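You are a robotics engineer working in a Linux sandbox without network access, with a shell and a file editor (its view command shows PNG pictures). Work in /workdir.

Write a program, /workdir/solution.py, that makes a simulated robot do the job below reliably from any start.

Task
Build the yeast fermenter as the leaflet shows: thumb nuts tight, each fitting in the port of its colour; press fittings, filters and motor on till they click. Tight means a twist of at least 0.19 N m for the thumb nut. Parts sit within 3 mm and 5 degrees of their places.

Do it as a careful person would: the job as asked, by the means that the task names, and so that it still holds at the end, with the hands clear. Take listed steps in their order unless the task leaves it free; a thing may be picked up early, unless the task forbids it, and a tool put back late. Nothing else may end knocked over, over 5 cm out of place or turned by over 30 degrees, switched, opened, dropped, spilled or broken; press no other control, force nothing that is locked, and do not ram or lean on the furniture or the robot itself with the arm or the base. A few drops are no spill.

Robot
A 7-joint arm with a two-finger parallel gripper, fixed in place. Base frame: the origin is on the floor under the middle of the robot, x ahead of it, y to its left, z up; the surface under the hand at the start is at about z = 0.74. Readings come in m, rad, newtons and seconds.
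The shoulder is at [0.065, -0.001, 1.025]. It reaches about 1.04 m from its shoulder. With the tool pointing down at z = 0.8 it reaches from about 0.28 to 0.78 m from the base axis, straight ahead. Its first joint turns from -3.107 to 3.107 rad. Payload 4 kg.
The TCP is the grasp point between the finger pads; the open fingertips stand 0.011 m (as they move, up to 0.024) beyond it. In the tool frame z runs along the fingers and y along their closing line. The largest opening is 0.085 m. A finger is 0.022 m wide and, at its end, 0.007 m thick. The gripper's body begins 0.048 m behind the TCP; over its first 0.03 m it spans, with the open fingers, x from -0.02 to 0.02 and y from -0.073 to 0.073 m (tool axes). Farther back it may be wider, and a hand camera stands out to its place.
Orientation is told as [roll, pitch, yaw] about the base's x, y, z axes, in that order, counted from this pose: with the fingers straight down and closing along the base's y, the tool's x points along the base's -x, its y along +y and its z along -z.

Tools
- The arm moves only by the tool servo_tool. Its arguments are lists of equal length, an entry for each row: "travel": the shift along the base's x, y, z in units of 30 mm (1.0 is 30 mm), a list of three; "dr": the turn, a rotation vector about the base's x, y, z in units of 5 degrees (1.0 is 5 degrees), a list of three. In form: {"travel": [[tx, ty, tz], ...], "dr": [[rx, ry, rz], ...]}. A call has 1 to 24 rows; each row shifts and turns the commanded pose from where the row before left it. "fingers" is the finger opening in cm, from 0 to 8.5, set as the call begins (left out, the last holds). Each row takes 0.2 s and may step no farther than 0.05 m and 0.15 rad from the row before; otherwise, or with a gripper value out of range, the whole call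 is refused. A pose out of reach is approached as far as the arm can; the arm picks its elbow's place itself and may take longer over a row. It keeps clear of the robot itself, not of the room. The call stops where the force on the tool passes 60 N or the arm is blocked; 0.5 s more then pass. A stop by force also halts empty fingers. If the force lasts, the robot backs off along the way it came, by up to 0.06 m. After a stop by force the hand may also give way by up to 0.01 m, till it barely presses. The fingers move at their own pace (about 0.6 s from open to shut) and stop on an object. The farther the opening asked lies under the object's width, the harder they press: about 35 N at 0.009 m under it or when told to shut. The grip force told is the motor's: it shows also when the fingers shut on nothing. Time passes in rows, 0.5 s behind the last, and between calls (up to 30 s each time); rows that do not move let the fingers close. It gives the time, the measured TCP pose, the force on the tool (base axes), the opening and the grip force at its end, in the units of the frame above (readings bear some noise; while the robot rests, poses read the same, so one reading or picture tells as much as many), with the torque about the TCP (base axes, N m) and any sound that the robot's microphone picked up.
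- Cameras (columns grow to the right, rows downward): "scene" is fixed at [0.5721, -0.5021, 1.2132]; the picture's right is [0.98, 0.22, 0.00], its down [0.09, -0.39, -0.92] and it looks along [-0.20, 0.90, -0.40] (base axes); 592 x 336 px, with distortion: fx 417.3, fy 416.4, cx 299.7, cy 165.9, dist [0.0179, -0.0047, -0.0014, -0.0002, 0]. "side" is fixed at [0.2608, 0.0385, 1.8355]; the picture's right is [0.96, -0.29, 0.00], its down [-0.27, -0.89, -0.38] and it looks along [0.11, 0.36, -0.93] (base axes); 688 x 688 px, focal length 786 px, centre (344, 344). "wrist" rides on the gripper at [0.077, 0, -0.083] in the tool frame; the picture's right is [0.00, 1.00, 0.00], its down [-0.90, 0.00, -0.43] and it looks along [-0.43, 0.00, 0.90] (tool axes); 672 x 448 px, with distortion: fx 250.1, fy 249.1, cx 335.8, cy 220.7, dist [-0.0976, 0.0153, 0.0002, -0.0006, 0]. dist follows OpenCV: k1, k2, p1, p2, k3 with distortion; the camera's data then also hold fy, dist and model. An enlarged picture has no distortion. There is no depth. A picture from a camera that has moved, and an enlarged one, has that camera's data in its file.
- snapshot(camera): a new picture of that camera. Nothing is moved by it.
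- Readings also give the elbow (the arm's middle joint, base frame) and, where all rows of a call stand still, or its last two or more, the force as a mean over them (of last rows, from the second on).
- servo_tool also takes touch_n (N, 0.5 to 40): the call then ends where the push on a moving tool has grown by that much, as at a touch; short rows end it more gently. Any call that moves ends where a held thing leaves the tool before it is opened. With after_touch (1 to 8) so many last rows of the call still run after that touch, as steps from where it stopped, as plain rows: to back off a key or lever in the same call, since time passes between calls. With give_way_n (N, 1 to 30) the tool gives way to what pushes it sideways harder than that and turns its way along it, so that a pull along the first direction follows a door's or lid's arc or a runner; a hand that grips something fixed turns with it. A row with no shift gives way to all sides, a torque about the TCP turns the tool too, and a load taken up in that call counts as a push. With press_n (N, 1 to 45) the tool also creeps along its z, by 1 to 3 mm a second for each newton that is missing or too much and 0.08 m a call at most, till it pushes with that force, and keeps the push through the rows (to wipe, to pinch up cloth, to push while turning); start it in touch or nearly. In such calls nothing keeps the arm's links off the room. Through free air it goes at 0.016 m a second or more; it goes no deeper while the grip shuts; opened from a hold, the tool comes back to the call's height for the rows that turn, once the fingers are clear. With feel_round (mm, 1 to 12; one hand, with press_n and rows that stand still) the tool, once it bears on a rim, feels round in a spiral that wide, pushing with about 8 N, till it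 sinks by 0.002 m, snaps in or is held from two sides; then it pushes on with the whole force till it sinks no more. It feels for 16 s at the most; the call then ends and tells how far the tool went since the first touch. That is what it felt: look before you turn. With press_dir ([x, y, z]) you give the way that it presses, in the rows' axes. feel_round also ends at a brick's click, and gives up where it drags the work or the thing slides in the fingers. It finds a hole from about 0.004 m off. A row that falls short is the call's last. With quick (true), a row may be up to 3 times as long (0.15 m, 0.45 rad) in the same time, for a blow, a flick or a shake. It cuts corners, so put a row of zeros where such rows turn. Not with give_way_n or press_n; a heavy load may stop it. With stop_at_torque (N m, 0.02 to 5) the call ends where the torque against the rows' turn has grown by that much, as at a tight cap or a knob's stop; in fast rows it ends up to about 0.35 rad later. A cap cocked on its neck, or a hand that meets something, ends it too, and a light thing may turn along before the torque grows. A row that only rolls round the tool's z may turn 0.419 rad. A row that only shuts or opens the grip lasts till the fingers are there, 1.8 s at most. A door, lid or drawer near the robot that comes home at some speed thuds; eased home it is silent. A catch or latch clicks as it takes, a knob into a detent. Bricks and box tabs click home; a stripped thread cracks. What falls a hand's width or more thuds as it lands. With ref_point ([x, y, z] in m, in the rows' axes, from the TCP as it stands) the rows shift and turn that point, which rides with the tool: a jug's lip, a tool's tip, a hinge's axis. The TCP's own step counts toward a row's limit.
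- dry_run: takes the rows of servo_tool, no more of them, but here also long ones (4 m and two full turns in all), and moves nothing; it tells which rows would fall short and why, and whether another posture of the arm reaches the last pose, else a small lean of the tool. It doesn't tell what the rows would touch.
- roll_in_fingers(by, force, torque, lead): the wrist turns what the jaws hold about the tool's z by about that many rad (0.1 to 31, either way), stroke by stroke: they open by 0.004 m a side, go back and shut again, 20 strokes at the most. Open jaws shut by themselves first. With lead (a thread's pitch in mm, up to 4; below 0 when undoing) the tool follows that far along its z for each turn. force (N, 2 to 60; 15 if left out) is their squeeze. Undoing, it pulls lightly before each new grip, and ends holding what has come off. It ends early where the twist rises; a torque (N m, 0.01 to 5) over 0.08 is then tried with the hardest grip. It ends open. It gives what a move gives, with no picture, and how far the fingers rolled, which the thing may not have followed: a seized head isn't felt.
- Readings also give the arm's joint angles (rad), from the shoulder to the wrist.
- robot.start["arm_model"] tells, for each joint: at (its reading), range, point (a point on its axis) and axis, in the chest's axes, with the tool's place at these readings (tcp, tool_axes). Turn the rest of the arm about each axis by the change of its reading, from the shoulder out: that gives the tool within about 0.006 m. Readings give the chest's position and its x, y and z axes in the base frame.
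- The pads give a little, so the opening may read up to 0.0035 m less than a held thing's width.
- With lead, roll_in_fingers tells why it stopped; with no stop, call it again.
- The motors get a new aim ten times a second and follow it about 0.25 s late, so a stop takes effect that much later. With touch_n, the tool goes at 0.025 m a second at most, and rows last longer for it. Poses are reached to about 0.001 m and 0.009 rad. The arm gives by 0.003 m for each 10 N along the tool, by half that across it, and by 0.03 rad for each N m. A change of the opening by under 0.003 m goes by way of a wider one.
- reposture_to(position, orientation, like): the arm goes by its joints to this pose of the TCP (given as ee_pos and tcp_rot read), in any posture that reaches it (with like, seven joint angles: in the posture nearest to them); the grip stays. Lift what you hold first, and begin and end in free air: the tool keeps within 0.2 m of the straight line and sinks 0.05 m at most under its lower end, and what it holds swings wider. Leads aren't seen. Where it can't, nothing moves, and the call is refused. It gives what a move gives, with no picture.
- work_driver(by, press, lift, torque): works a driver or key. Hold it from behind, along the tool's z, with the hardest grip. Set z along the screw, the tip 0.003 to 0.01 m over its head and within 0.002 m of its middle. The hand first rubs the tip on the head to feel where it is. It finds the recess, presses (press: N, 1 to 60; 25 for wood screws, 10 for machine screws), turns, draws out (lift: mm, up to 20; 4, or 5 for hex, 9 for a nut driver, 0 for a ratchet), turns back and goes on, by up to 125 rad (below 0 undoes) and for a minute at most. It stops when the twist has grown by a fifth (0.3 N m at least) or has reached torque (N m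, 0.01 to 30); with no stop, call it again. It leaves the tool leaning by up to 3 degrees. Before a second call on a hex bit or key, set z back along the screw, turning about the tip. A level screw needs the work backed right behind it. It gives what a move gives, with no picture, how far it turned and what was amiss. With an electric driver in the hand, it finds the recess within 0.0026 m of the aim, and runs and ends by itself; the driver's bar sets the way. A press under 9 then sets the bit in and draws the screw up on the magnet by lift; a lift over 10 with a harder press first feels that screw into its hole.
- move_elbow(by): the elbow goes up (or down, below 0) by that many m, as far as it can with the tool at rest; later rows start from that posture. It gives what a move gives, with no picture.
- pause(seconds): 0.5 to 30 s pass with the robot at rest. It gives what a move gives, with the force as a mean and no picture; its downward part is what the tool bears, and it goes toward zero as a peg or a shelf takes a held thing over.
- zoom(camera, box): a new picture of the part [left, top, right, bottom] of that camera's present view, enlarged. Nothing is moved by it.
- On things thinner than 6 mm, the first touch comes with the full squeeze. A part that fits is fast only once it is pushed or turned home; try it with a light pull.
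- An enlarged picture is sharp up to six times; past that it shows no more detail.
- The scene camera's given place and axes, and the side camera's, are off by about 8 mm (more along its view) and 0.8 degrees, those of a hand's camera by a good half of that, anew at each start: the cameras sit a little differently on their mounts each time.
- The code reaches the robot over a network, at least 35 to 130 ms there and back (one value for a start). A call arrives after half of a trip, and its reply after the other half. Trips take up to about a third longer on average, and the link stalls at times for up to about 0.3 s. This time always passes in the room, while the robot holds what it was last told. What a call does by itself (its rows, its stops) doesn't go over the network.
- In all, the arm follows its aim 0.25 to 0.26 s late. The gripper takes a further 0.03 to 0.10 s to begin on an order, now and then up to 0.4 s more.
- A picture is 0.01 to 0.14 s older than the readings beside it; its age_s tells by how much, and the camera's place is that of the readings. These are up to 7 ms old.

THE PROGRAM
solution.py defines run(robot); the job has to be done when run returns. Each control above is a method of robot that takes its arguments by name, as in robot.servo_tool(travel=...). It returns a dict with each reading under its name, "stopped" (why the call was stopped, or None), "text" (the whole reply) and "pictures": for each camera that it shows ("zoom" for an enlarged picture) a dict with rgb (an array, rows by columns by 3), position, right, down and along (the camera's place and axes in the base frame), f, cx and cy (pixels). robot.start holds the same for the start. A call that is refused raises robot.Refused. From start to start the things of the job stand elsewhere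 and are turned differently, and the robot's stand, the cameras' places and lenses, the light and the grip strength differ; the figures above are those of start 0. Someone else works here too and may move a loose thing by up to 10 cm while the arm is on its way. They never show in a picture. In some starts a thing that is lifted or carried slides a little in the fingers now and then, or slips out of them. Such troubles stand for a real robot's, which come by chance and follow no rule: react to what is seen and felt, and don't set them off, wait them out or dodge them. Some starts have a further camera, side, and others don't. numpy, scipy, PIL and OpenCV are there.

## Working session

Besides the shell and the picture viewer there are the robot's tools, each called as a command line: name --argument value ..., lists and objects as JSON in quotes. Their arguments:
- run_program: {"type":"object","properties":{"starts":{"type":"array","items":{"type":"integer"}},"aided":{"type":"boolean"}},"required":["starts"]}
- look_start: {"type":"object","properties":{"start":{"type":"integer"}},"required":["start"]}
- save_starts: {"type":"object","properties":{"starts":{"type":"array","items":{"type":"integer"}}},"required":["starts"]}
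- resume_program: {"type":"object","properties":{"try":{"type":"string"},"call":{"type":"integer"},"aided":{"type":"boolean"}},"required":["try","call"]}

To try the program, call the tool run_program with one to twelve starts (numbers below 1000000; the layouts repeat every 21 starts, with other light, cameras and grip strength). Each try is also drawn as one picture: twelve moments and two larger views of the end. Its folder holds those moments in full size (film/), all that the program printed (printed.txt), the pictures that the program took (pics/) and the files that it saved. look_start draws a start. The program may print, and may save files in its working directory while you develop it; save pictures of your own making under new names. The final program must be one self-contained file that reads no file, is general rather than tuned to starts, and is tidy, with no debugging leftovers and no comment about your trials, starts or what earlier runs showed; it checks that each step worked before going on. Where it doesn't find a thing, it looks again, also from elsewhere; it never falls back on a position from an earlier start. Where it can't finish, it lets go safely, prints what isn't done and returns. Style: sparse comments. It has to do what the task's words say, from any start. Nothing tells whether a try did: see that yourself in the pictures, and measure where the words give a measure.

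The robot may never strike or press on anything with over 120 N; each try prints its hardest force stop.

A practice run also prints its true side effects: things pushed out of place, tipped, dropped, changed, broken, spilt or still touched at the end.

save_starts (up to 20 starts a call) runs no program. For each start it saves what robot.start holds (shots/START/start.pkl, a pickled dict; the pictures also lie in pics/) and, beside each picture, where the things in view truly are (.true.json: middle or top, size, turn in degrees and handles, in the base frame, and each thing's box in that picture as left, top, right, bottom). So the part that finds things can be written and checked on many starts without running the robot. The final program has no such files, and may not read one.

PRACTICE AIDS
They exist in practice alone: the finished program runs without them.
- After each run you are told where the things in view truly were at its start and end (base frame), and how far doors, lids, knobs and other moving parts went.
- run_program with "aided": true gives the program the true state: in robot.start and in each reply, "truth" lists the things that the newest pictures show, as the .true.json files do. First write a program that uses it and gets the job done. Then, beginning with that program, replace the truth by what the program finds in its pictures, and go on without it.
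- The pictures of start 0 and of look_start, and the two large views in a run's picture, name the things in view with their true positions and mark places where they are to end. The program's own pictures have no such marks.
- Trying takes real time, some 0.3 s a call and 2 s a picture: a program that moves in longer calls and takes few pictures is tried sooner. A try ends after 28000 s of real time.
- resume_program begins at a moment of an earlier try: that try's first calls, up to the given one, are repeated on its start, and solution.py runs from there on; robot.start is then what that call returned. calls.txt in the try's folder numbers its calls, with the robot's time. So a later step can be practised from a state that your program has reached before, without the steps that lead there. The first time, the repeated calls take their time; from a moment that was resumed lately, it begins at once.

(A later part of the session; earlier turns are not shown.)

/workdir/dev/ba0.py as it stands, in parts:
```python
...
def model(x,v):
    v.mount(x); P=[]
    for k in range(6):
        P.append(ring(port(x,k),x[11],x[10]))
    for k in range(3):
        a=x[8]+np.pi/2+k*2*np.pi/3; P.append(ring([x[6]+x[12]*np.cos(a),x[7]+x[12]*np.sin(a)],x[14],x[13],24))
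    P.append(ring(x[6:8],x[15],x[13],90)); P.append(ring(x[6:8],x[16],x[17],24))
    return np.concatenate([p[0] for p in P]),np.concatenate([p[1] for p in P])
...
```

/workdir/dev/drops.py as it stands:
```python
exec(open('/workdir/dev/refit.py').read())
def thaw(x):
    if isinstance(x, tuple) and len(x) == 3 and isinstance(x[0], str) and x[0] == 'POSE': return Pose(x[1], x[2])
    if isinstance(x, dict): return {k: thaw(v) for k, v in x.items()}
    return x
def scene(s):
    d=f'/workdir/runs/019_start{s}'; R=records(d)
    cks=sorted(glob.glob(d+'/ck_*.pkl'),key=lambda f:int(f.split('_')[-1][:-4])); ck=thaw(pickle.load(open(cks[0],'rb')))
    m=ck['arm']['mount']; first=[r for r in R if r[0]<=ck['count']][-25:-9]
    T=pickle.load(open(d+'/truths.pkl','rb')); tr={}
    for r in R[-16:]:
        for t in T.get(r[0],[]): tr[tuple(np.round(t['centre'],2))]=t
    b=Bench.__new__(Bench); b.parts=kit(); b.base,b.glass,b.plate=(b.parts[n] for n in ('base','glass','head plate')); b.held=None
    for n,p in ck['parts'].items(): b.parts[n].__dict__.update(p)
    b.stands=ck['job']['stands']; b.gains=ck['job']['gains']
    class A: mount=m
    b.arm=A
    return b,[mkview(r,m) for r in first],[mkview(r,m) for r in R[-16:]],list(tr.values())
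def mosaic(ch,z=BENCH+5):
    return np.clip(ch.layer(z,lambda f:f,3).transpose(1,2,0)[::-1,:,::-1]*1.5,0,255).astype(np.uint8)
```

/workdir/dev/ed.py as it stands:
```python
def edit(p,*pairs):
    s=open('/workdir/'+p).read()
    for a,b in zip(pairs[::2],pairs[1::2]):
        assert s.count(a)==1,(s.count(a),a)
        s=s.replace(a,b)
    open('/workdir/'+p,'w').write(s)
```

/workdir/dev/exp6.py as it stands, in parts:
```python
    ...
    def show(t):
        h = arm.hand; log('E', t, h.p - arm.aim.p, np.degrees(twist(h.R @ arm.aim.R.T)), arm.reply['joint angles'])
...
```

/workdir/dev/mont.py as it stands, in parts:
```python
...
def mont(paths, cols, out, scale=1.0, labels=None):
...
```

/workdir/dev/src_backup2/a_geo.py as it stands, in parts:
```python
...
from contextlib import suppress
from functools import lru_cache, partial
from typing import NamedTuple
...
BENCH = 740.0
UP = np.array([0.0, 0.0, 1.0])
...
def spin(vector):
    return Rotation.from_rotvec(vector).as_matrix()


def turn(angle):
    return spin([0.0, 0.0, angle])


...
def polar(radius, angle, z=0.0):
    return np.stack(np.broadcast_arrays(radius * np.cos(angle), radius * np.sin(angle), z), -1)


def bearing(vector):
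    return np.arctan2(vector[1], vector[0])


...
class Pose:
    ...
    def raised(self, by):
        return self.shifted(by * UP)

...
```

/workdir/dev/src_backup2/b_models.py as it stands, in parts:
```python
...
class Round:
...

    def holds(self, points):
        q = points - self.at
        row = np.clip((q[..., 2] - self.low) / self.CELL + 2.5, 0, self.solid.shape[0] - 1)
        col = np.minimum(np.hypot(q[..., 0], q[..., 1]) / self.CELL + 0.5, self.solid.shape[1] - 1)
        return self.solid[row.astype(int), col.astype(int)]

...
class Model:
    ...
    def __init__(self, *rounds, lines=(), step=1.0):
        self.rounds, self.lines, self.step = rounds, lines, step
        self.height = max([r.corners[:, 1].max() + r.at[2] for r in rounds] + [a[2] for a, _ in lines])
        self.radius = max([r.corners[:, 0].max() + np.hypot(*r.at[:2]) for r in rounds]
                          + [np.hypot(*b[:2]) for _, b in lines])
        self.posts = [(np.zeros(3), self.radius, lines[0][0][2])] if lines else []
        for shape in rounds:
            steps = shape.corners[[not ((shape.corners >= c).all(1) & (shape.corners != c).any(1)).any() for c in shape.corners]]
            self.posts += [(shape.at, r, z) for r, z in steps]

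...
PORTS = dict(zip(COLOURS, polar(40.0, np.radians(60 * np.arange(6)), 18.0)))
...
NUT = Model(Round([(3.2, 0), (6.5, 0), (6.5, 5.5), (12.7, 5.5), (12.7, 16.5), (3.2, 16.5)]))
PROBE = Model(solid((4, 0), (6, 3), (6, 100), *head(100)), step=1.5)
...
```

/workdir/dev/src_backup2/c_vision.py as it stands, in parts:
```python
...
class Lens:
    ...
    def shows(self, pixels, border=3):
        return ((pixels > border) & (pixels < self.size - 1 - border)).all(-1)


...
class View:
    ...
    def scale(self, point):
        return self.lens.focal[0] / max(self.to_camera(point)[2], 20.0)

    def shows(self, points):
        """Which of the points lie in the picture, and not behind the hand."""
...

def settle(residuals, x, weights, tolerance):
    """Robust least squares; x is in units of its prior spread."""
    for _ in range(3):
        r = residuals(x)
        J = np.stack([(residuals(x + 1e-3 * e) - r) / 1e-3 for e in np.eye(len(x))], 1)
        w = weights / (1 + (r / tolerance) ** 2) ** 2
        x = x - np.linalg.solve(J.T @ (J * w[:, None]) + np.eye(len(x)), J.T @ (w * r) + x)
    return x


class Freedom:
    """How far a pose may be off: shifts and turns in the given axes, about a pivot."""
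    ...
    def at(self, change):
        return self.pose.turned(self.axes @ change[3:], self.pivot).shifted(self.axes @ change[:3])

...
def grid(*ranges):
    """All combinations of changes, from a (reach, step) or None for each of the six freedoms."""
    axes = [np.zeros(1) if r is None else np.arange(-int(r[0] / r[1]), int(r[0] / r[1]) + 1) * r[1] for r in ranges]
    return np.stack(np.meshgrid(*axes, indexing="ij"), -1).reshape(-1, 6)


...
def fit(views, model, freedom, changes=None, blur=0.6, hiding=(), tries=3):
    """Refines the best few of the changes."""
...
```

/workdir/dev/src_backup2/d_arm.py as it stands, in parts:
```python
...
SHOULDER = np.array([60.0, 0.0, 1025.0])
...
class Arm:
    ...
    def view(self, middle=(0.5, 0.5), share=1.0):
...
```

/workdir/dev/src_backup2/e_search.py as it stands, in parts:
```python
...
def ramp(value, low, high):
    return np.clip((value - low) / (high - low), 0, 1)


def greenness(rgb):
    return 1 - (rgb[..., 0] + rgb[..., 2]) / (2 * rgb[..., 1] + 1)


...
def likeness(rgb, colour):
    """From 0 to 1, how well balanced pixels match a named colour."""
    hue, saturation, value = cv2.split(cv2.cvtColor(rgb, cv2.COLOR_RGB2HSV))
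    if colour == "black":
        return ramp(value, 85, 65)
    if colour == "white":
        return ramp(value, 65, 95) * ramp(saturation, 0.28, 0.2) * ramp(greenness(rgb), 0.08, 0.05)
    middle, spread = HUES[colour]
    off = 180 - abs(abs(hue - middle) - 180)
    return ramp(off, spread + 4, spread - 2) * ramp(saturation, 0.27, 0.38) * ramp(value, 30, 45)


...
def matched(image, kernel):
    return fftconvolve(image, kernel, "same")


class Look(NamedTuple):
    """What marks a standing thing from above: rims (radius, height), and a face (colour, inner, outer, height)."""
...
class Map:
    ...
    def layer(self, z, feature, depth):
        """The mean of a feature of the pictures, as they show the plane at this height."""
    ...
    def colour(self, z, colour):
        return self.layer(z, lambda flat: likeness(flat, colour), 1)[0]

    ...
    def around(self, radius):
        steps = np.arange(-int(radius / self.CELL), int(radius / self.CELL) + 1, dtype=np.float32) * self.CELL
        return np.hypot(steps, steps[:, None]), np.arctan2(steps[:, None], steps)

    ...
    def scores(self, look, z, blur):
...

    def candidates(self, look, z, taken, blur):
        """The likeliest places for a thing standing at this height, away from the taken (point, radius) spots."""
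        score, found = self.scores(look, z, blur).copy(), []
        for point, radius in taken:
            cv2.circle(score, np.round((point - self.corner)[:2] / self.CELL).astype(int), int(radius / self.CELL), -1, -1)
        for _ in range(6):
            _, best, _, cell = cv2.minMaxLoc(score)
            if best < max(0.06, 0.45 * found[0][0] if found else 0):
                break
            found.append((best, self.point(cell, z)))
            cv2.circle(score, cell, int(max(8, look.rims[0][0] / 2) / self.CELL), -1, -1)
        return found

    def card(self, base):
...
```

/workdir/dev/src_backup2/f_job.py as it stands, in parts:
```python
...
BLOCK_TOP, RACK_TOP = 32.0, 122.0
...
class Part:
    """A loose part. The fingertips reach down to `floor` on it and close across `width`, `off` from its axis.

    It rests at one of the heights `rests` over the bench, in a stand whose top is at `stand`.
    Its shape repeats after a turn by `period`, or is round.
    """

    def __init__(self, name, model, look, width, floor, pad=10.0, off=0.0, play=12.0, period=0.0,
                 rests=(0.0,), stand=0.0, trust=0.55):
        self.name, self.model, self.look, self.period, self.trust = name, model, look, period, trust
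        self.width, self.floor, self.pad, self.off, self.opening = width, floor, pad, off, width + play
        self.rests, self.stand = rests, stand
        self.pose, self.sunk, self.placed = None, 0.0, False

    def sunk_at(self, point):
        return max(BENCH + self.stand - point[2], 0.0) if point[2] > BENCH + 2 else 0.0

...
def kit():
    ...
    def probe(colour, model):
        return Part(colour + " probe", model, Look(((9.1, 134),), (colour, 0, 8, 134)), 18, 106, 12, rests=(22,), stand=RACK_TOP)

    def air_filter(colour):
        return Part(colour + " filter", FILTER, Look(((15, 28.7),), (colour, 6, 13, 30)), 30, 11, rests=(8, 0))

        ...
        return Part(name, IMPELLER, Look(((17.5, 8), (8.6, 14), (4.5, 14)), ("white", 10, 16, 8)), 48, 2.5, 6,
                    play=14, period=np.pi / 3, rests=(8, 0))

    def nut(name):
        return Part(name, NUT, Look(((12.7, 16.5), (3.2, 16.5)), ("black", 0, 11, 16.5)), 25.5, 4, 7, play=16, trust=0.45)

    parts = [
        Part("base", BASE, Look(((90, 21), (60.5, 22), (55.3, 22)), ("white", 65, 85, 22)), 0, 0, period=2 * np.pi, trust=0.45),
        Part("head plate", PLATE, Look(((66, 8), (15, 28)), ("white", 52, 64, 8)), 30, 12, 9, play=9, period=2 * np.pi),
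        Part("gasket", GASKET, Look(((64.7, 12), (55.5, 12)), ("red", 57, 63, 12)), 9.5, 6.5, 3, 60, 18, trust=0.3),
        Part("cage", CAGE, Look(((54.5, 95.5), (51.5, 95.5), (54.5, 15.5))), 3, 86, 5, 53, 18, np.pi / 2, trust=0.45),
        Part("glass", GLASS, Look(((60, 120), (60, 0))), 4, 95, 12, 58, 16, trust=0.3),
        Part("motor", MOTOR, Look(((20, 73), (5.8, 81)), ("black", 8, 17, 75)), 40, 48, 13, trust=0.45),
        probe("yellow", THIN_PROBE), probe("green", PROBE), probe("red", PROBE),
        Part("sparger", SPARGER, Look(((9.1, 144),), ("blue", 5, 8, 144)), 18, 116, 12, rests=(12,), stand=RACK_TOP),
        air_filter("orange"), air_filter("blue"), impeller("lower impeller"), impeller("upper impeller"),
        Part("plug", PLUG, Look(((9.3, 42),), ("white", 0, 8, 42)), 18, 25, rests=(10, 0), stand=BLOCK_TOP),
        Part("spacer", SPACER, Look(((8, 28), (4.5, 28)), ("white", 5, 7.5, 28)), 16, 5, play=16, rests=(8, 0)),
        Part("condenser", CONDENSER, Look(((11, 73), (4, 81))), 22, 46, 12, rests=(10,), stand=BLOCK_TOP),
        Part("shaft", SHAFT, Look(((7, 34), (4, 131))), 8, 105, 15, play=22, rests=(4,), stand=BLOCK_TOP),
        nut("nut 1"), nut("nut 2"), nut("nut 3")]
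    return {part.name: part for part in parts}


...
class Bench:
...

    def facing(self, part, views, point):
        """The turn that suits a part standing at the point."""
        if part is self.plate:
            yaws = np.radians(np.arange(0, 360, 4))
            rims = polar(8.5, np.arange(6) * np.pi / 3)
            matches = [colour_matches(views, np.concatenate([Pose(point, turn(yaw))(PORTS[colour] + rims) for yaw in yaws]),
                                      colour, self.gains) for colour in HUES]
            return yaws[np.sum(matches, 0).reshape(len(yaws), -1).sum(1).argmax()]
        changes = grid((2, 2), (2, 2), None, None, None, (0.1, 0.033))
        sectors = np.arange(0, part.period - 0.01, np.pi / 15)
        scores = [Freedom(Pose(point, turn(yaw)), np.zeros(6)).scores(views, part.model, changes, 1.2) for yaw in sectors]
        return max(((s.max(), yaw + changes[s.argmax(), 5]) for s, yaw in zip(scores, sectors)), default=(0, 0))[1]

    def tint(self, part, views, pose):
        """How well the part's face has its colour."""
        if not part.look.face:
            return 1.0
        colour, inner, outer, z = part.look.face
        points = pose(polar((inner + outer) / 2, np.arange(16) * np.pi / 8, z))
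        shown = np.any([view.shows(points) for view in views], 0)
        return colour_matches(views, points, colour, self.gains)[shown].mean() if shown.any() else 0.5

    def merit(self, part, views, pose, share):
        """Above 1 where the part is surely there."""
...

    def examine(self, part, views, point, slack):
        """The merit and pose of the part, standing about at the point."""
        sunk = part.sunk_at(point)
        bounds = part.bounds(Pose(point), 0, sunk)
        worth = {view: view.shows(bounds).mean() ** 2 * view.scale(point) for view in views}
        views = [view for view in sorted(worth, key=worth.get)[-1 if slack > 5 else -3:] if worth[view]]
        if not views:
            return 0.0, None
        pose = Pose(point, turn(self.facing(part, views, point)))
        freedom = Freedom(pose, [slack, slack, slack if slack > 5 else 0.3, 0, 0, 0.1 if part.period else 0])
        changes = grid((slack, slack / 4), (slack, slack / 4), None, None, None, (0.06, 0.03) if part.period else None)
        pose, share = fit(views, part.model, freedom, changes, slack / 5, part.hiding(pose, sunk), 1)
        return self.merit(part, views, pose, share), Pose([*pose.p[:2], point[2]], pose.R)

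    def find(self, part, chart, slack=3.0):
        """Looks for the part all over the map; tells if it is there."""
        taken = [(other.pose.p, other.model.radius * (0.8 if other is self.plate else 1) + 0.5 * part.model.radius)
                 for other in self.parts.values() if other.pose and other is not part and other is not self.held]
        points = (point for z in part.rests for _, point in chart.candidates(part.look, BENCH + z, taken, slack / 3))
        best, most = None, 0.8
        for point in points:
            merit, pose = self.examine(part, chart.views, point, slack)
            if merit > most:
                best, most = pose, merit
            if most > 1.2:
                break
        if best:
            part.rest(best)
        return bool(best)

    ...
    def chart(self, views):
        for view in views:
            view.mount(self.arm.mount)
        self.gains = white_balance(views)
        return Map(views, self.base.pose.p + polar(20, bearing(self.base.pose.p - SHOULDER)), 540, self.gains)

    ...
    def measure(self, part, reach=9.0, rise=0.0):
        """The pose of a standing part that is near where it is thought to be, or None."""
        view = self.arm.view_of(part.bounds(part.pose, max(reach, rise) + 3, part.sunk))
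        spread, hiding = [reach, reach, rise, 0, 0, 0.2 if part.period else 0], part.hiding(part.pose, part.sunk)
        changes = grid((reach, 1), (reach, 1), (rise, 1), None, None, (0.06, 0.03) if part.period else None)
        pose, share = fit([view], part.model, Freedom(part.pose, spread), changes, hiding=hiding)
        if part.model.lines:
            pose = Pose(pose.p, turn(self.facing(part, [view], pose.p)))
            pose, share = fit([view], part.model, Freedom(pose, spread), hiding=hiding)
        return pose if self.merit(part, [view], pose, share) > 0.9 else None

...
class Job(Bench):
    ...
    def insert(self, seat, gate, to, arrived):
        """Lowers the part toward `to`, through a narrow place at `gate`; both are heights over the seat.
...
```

View /workdir/pics/m.png

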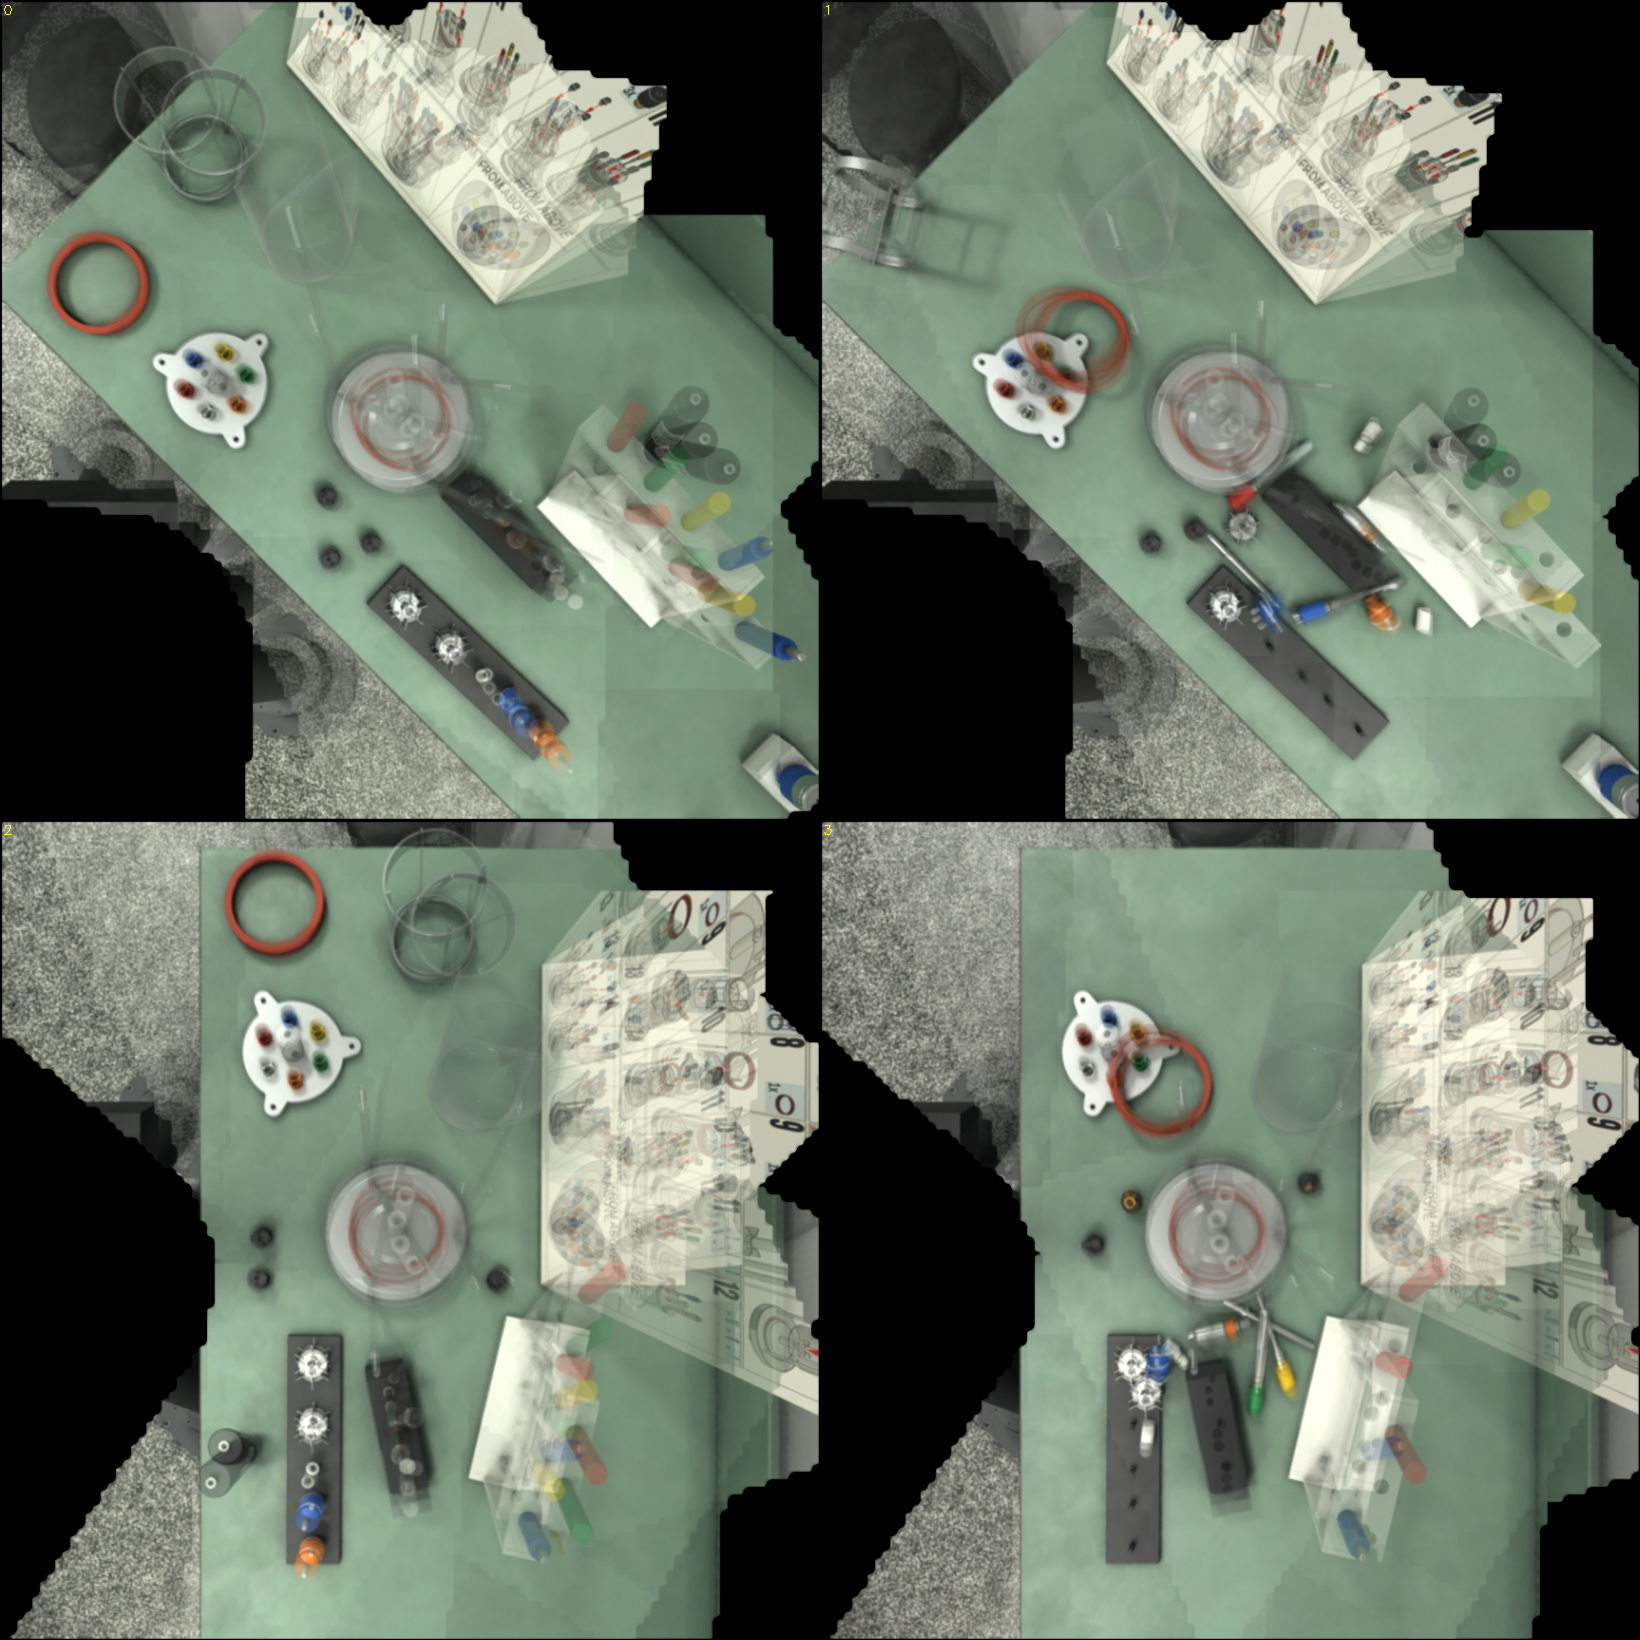

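```bash
cd /workdir; cat > /tmp/e.py <<'E'
import sys; sys.path.insert(0,'/workdir/dev')
from ed import edit
edit('src/a_geo.py', "from functools import lru_cache, partial", "from functools import cached_property, lru_cache, partial")
edit('src/b_models.py',
 '''        self.height = max([r.corners[:, 1].max() + r.at[2] for r in rounds] + [a[2] for a, _ in lines])
        self.radius = max([r.corners[:, 0].max() + np.hypot(*r.at[:2]) for r in rounds]
                          + [np.hypot(*b[:2]) for _, b in lines])
''','''        self.corners = np.concatenate([r.corners + [np.hypot(*r.at[:2]), r.at[2]] for r in rounds]
                                      + [[(np.hypot(*end[:2]), end[2]) for end in line] for line in lines])
        self.radius, self.height = self.corners.max(0)
        self.middle, self.size = self.height / 2 * UP, np.hypot(2 * self.radius, self.height)
''',
 '''    def holds(self, points):
        return np.any([r.holds''','''    def lowest(self, pose):
        return pose.p[2] + (self.corners @ [-np.sin(pose.lean), np.cos(pose.lean)]).min()

    def resting(self, point, R):
        """The pose with the middle over the point and the lowest edge at its height."""
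        pose = Pose(point - R @ self.middle, R)
        return pose.raised(point[2] - self.lowest(pose))

    def holds(self, points):
        return np.any([r.holds''')
edit('src/e_search.py',
 '''    if colour == "white":''','''    if colour == "bench":
        return ramp(greenness(rgb), 0.07, 0.11) * ramp(greenness(rgb), 0.34, 0.28)
    if colour == "white":''',
 '''    def candidates(self, look, z, taken, blur):
        """The likeliest places for a thing standing at this height, away from the taken (point, radius) spots."""
        score, found = self.scores(look, z, blur).copy(), []
        for point, radius in taken:
            cv2.circle(score, np.round((point - self.corner)[:2] / self.CELL).astype(int), int(radius / self.CELL), -1, -1)
        for _ in range(6):
            _, best, _, cell = cv2.minMaxLoc(score)
            if best < max(0.06, 0.45 * found[0][0] if found else 0):
                break
            found.append((best, self.point(cell, z)))
            cv2.circle(score, cell, int(max(8, look.rims[0][0] / 2) / self.CELL), -1, -1)
        return found
''','''    @cached_property
    def bare(self):
        return np.uint8(cv2.blur(self.colour(BENCH, "bench"), (5, 5)) > 0.6)

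    @cached_property
    def bench(self):
        cells = cv2.findNonZero(cv2.morphologyEx(self.bare, cv2.MORPH_OPEN, np.ones((15, 15), np.uint8)))
        return np.ones_like(self.bare) if cells is None else cv2.fillConvexPoly(0 * self.bare, cv2.convexHull(cells), 1)

    def peaks(self, score, least, apart, count, z=BENCH):
        score, found = np.float32(score * self.bench), []
        while len(found) < count and score.max() > least:
            cell = cv2.minMaxLoc(score)[3]
            found.append(self.point(cell, z))
            cv2.circle(score, cell, int(apart / self.CELL), -1, -1)
        return found

    def candidates(self, look, z, taken, blur):
        """The likeliest places for a thing standing at this height, away from the taken (point, radius) spots."""
        score = self.scores(look, z, blur) * self.bench
        for point, radius in taken:
            cv2.circle(score, np.round((point - self.corner)[:2] / self.CELL).astype(int), int(radius / self.CELL), -1, -1)
        return self.peaks(score, max(0.06, 0.45 * score.max()), max(8, look.rims[0][0] / 2), 6, z)

    def changes(self, earlier):
        """Where something lies that an earlier map of the same square does not show."""
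        now, then = (cv2.merge(list(chart.layer(BENCH + 8, lambda flat: flat, 3))) for chart in (self, earlier))
        near = np.ones((3, 3), np.uint8)
        change = (np.maximum(now - cv2.dilate(then, near), cv2.erode(then, near) - now) / (now + then + 20)).max(-1)
        return ramp(change, 0.04, 0.1) * (1 - likeness(now, "bench")) * (np.minimum(now, then).max(-1) > 5) * self.bench

    def newcomers(self, earlier, model):
        """The places where a change could be this model."""
        disc = np.exp(-(self.around(0.7 * model.size)[0] / (0.5 * model.size)) ** 4)
        area = matched(self.changes(earlier), disc) * self.CELL ** 2
        return self.peaks(area, 4 * model.size, 0.35 * model.size + 12, 40)
''')
edit('src/f_job.py', "for z in part.rests for _, point in chart.candidates(", "for z in part.rests for point in chart.candidates(")
E
python3 /tmp/e.py; cat > /tmp/t.py <<'E'
exec(open('/workdir/dev/drops.py').read())
ims=[]
for s in (4,10):
    b,v0,v1,tr=scene(s); t=time.time()
    c0,c1=b.chart(v0),b.chart(v1); ch=c1.changes(c0); print(time.time()-t)
    im=mosaic(c1).copy(); im2=cv2.merge([np.uint8(255*ch),np.uint8(255*ch),np.uint8(np.maximum(255*ch,60*c1.bench+40*c1.bare))])[::-1].copy()
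    for m,col in ((NUT,(0,255,255)),(PROBE,(255,0,255))):
        P=c1.newcomers(c0,m); print(len(P))
        for p in P:
            c=(p-c1.corner)[:2]/1.25; cv2.circle(im2,(int(c[0]),c1.size-1-int(c[1])),3,col,-1)
    ims+=[im,im2]
mont(ims,2,'pics/m.png',0.85)
E
python3 /tmp/t.py
```

```text
1.1192700862884521
40
40
0.7467031478881836
40
40
```

View /workdir/pics/m.png

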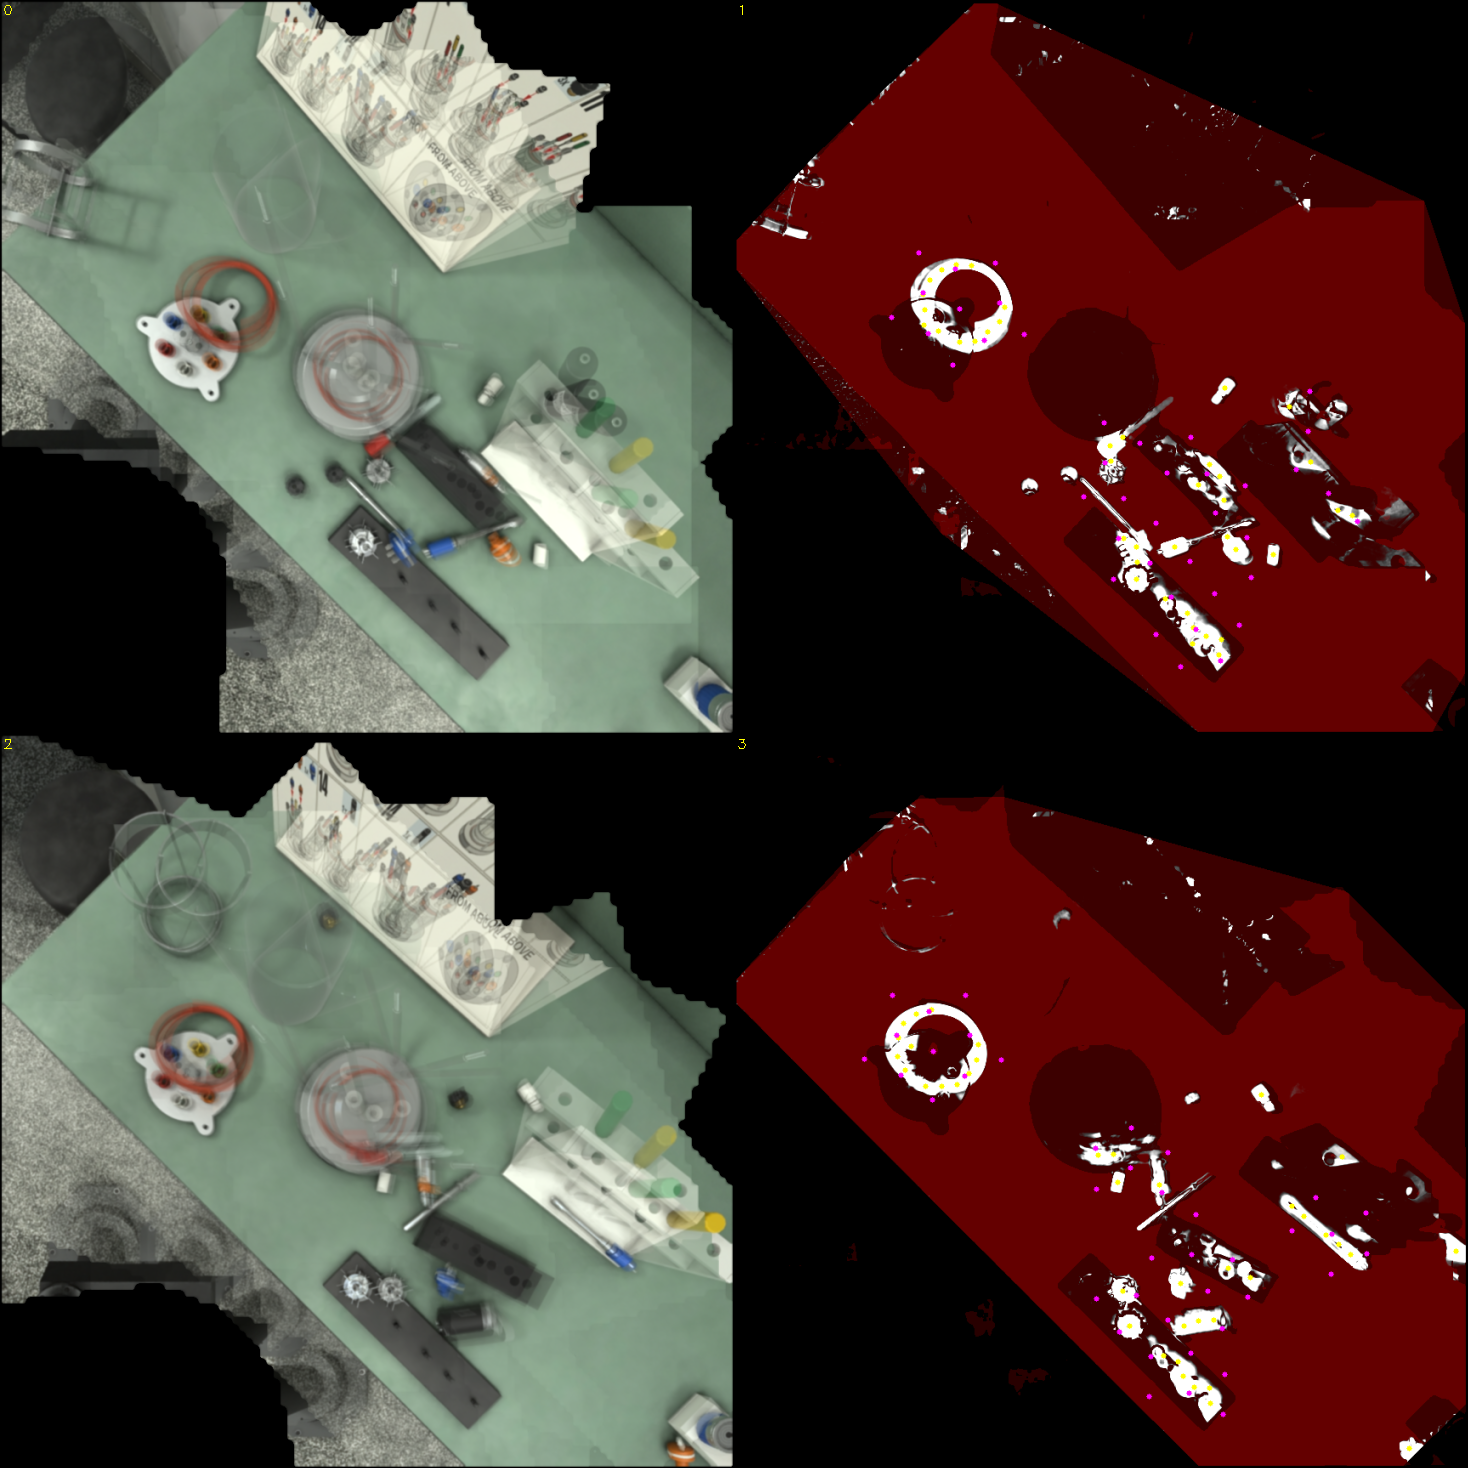

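```bash
cd /workdir; cat > /tmp/e.py <<'E'
import sys; sys.path.insert(0,'/workdir/dev')
from ed import edit
edit('src/e_search.py',
 "return ramp(greenness(rgb), 0.07, 0.11) * ramp(greenness(rgb), 0.34, 0.28)",
 "return ramp(greenness(rgb), 0.09, 0.13) * ramp(greenness(rgb), 0.34, 0.28) * ramp(value, 45, 60)")
edit('src/f_job.py',
 '''    It rests at one of the heights `rests` over the bench, in a stand whose top is at `stand`.
    Its shape repeats after a turn by `period`, or is round.
''','''    It rests at one of the heights `rests` over the bench, in a stand whose top is at `stand`.
    Its shape repeats after a turn by `period`, or is round. Loose on the bench it leans by one of `leans` degrees.
''',
 "rests=(0.0,), stand=0.0, trust=0.55):", "rests=(0.0,), stand=0.0, trust=0.55, leans=(0, 90)):",
 "self.rests, self.stand = rests, stand\n", "self.rests, self.stand, self.leans = rests, stand, np.radians(leans)\n",
 '''return Part(colour + " probe", model, Look(((9.1, 134),), (colour, 0, 8, 134)), 18, 106, 12, rests=(22,), stand=RACK_TOP)''',
 '''return Part(colour + " probe", model, Look(((9.1, 134),), (colour, 0, 8, 134)), 18, 106, 12,
                    rests=(22,), stand=RACK_TOP, leans=(88,))''',
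 "30, 11, rests=(8, 0))", "30, 11,\n                    rests=(8, 0), leans=(0, 27, 90, 139))",
 "25.5, 4, 7, play=16, trust=0.45)", "25.5, 4, 7,\n                    play=16, trust=0.45, leans=(0, 52, 90, 180))",
 "play=9, period=2 * np.pi),", "play=9,\n             period=2 * np.pi, leans=(0,)),",
 "60, 18, trust=0.3),", "60, 18,\n             trust=0.3, leans=(0,)),",
 "18, 116, 12, rests=(12,), stand=RACK_TOP),", "18, 116, 12,\n             rests=(12,), stand=RACK_TOP, leans=(88,)),",
 "18, 25, rests=(10, 0), stand=BLOCK_TOP),", "18, 25,\n             rests=(10, 0), stand=BLOCK_TOP, leans=(0, 90, 180)),",
 "play=22, rests=(4,), stand=BLOCK_TOP),", "play=22, rests=(4,), stand=BLOCK_TOP, leans=(92,)),",
 '''    def facing(self, part, views, point):
        """The turn that suits a part standing at the point."""
''','''    def facing(self, part, views, pose):
        """The pose, turned about the part's own axis as suits the views."""
''',
 "np.concatenate([Pose(point, turn(yaw))(PORTS[colour] + rims) for yaw in yaws]),", "pose(np.concatenate([(PORTS[colour] + rims) @ turn(-yaw) for yaw in yaws])),",
 "return yaws[np.sum(matches, 0).reshape(len(yaws), -1).sum(1).argmax()]", "return pose @ Pose(R=turn(yaws[np.sum(matches, 0).reshape(len(yaws), -1).sum(1).argmax()]))",
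 '''        scores = [Freedom(Pose(point, turn(yaw)), np.zeros(6)).scores(views, part.model, changes, 1.2) for yaw in sectors]
        return max(((s.max(), yaw + changes[s.argmax(), 5]) for s, yaw in zip(scores, sectors)), default=(0, 0))[1]
''','''        scores = [Freedom(pose @ Pose(R=turn(yaw)), np.zeros(6), pose.R).scores(views, part.model, changes, 1.2) for yaw in sectors]
        _, best = max(((s.max(), yaw + changes[s.argmax(), 5]) for s, yaw in zip(scores, sectors)), default=(0, 0))
        return pose @ Pose(R=turn(best))
''',
 "points = pose(polar((inner + outer) / 2, np.arange(16) * np.pi / 8, z))", "points = pose(polar(0.25 * inner + 0.75 * outer, np.arange(16) * np.pi / 8, z - 3 * np.sin(pose.lean)))",
 "        pose = Pose(point, turn(self.facing(part, views, point)))\n", "        pose = self.facing(part, views, Pose(point))\n",
 "            pose = Pose(pose.p, turn(self.facing(part, [view], pose.p)))\n", "            pose = self.facing(part, [view], pose)\n",
 '''        sunk = part.sunk_at(point)
        bounds = part.bounds(Pose(point), 0, sunk)
        worth = {view: view.shows(bounds).mean() ** 2 * view.scale(point) for view in views}
        views = [view for view in sorted(worth, key=worth.get)[-1 if slack > 5 else -3:] if worth[view]]
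        if not views:
''','''        sunk = part.sunk_at(point)
        views = best_views(views, part.bounds(Pose(point), 0, sunk), 1 if slack > 5 else 3)
        if not views:
''',
 '''    def find(self, part, chart, slack=3.0):''',
 '''    def identify(self, part, view, point, reach):
        """The likeliest (merit, pose) of a part that has come to rest in any way near the point."""
        model, found = part.model, []
        step = np.clip(model.size / 30, 1.5, 3.5)
        for lean in part.leans:
            lying, trials = np.sin(lean) > 0.1, []
            changes = grid((reach, step), (reach, step), None, None, None, (0.13, 1.5 * step / model.size) if lying else None)
            for yaw in np.arange(24 if lying else 1) * np.pi / 12:
                pose = model.resting(point, turn(yaw) @ spin([0, lean, 0]))
                freedom = Freedom(pose, np.zeros(6), pivot=pose(model.middle))
                scores = freedom.scores([view], model, changes, step / 2)
                trials.append((scores.max(), freedom.at(changes[scores.argmax()])))
            for _, pose in sorted(trials, key=lambda trial: -trial[0])[:4]:
                freedom = Freedom(self.facing(part, [view], pose), [3, 3, 4, 0.05, 0.05, 0.1], pivot=pose(model.middle))
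                pose, share = fit([view], model, freedom, grid((3, 1), (3, 1), (6, 6), None, None, (0.06, 0.02)), 0.8, tries=1)
                found.append((self.merit(part, [view], pose, share), pose))
        return sorted(found, key=lambda entry: -entry[0])[:4]

    def find(self, part, chart, slack=3.0):''',
 "bearing(self.base.pose.p - SHOULDER)), 540, self.gains)", "bearing(self.base.pose.p - SHOULDER)), 600, self.gains)")
edit('src/c_vision.py', '''def settle(residuals''', '''def best_views(views, points, count):
    worth = {view: view.shows(points).mean() ** 2 * view.scale(points.mean(0)) for view in views}
    return [view for view in sorted(worth, key=worth.get)[-count:] if worth[view]]


def settle(residuals''')
E
python3 /tmp/e.py; cat > /tmp/t.py <<'E'
exec(open('/workdir/dev/drops.py').read())
NM={'stirrer shaft':'shaft','spacer sleeve':'spacer','baffle cage':'cage','rim gasket':'gasket','thumb nut':'nut 1','acidity probe':'red probe','oxygen probe':'green probe','temperature probe':'yellow probe','sparger tube':'sparger','condenser':'condenser','impeller':'lower impeller'}
for s in map(int,sys.argv[1:]):
    b,v0,v1,tr=scene(s); c1=b.chart(v1)
    for t in tr:
        if t['name'] not in NM or t['centre'][2]<0.7 or t['centre'][2]>0.8 or (t['tilt']==0 and 'nut' not in t['name']): continue
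        part=b.parts[NM[t['name']]]; c=np.array(t['centre'])*1000; reach=0.25*part.model.size+10
        p=np.array([c[0]+0.5*reach,c[1]-0.4*reach,BENCH]); t0=time.time()
        out=[]
        for v in best_views(v1,part.bounds(Pose(p),reach,0)*[1,1,0]+[0,0,BENCH],2):
            r=b.identify(part,v,p,reach); m,pose=r[0]
            out.append(f'{m:.2f} d={pose(part.model.middle)-c} lean={np.degrees(pose.lean):.0f} 2nd={r[1][0] if len(r)>1 else 0:.2f}')
        print(s,part.name,t['tilt'],round(c[2]),' | '.join(out),f'{time.time()-t0:.1f}s')
E
python3 /tmp/t.py 2 4 > /tmp/o1 & python3 /tmp/t.py 8 10 > /tmp/o2; wait; cat /tmp/o1 /tmp/o2
```

```text
2 shaft 92 746 0.97 d=[-6.31 -0.68 -2.22] lean=92 2nd=0.97 | 1.33 d=[-2.86  2.96  6.35] lean=92 2nd=1.08 4.0s
2 spacer 90 747 1.37 d=[-0.43  1.67 -3.32] lean=93 2nd=1.35 | 1.60 d=[-0.14 -0.5  -1.44] lean=90 2nd=1.59 2.4s
2 gasket 13 760 2.22 d=[  4.93   1.3  -10.85] lean=13 2nd=0.00 | 0.94 d=[ -3.31   5.54 -15.11] lean=1 2nd=0.00 0.3s
2 nut 1 180 748 1.59 d=[ 0.45 -1.4   4.49] lean=44 2nd=1.58 | 1.37 d=[ 1.25  2.5  11.36] lean=5 2nd=1.27 4.1s
2 nut 1 0 748 1.96 d=[ 0.33 -2.27  2.09] lean=1 2nd=1.83 | 2.05 d=[-0.82 -0.52  1.64] lean=2 2nd=1.48 3.9s
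2 nut 1 0 748 2.09 d=[ 0.71 -1.03  4.21] lean=2 2nd=1.81 | 1.88 d=[ 0.33 -0.3  -0.11] lean=1 2nd=1.38 4.2s
2 red probe 76 766 1.00 d=[ -1.62  12.99 -15.88] lean=90 2nd=0.96 | 1.52 d=[ 27.79  -4.59 -17.18] lean=82 2nd=0.86 3.2s
2 sparger 82 761 0.58 d=[ -0.71   9.3  -15.03] lean=86 2nd=0.57 | 0.72 d=[ 11.2    6.39 -11.35] lean=88 2nd=0.40 5.5s
2 condenser 90 751 1.11 d=[-2.83 -3.46 -1.94] lean=95 2nd=0.77 | 1.36 d=[-0.83  0.63  1.06] lean=91 2nd=0.89 3.3s
4 shaft 92 746 1.14 d=[-21.13  26.3   -3.27] lean=94 2nd=1.10 | 1.07 d=[-0.5   6.36 -6.69] lean=89 2nd=0.96 3.1s
4 spacer 90 747 1.29 d=[ 1.75 -1.83 -3.77] lean=89 2nd=1.26 | 1.43 d=[ 0.36  0.72 -1.71] lean=86 2nd=1.39 1.6s
4 cage 90 793 1.01 d=[13.21  0.31  3.19] lean=1 2nd=0.89 | 1.52 d=[ 0.7  -0.85  0.88] lean=90 2nd=1.51 7.6s
4 gasket 13 760 0.97 d=[-14.17   7.69 -13.03] lean=0 2nd=0.00 | 1.66 d=[ 1.49 -1.13 -8.3 ] lean=7 2nd=0.00 0.2s
4 nut 1 0 748 2.09 d=[-1.25 -0.26  0.86] lean=1 2nd=1.48 | 2.08 d=[-1.01 -0.13  2.48] lean=1 2nd=1.46 3.4s
4 nut 1 0 748 2.05 d=[0.09 0.4  4.33] lean=1 2nd=1.55 | 2.00 d=[0.09 0.51 4.2 ] lean=2 2nd=1.55 3.3s
4 red probe 88 748 1.37 d=[ 0.67 -0.98 -1.29] lean=85 2nd=1.31 | 1.47 d=[-0.32  1.3  -1.68] lean=87 2nd=1.46 2.4s
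4 sparger 88 748 1.36 d=[-0.55  1.49 -5.61] lean=89 2nd=0.40 | 0.83 d=[ 1.77 -5.63 -0.76] lean=89 2nd=0.37 1.8s
4 condenser 90 751 0.91 d=[22.34 20.43 35.39] lean=1 2nd=0.72 | 1.06 d=[0.54 3.8  1.97] lean=90 2nd=0.92 1.1s
8 shaft 92 746 1.29 d=[ -9.34 -56.85  -2.72] lean=92 2nd=1.25 | 1.21 d=[-12.85 -48.94   9.31] lean=92 2nd=1.17 2.9s
8 spacer 90 755 1.45 d=[-1.43 -3.09 -6.28] lean=88 2nd=1.41 | 1.74 d=[-0.17 -0.11 -1.61] lean=93 2nd=1.74 2.2s
8 gasket 8 755 1.62 d=[ -0.26   8.95 -13.71] lean=3 2nd=0.00 | 2.92 d=[-0.47  0.12 -1.41] lean=8 2nd=0.00 0.3s
8 nut 1 180 748 1.57 d=[ 1.01 -1.77  4.73] lean=45 2nd=1.55 | 1.31 d=[0.95 0.68 1.86] lean=3 2nd=1.18 4.3s
8 nut 1 0 748 2.11 d=[0.43 1.24 3.9 ] lean=1 2nd=1.75 | 2.13 d=[ 0.65 -0.02  3.12] lean=1 2nd=1.81 4.0s
8 nut 1 52 751 1.42 d=[-1.1  -1.74  2.43] lean=50 2nd=1.36 | 1.93 d=[-1.59  0.83  1.69] lean=53 2nd=1.92 3.7s
8 green probe 95 755 1.42 d=[ 1.43 -2.24 -6.88] lean=91 2nd=1.41 | 1.43 d=[ 2.02 -0.28 -7.92] lean=86 2nd=1.41 3.3s
8 yellow probe 92 751 1.34 d=[-0.81  0.58 -0.92] lean=90 2nd=0.51 | 1.09 d=[ 1.3   1.29 -1.34] lean=90 2nd=0.45 3.9s
8 condenser 90 751 1.30 d=[ 0.59  2.66 -4.92] lean=90 2nd=1.13 | 1.13 d=[-0.37 -0.52 -4.1 ] lean=94 2nd=0.85 2.7s
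10 shaft 92 746 1.09 d=[ 0.66 -0.97  0.55] lean=94 2nd=0.83 | 1.53 d=[ 4.72 -2.29 -6.34] lean=93 2nd=1.45 4.0s
10 spacer 90 747 1.66 d=[ 2.08 -0.75 -1.59] lean=89 2nd=1.61 | 1.49 d=[ 1.08  0.73 -3.03] lean=91 2nd=1.47 2.9s
10 gasket 9 757 2.29 d=[ 4.98  2.65 -9.42] lean=7 2nd=0.00 | 1.25 d=[ -3.27   5.13 -11.32] lean=1 2nd=0.00 0.6s
10 nut 1 52 751 1.43 d=[0.23 3.9  0.78] lean=54 2nd=1.32 | 2.06 d=[ 0.17 -3.97  4.87] lean=51 2nd=1.27 4.4s
10 nut 1 90 752 1.44 d=[0.31 0.73 0.44] lean=90 2nd=1.42 | 1.73 d=[ 0.14 -0.01  1.  ] lean=90 2nd=1.70 3.3s
10 red probe 86 769 1.43 d=[ 17.76  -1.8  -14.21] lean=87 2nd=1.43 | 1.39 d=[ -7.    16.09 -17.35] lean=90 2nd=1.00 2.9s
10 sparger 88 753 1.51 d=[ 0.79  0.67 -0.8 ] lean=86 2nd=1.24 | 1.54 d=[ 1.7  -0.31 -0.98] lean=88 2nd=0.95 4.3s
10 condenser 90 751 1.26 d=[ 1.37  0.81 -0.56] lean=90 2nd=0.99 | 1.41 d=[ 0.49  2.8  -1.65] lean=89 2nd=0.94 2.9s
```

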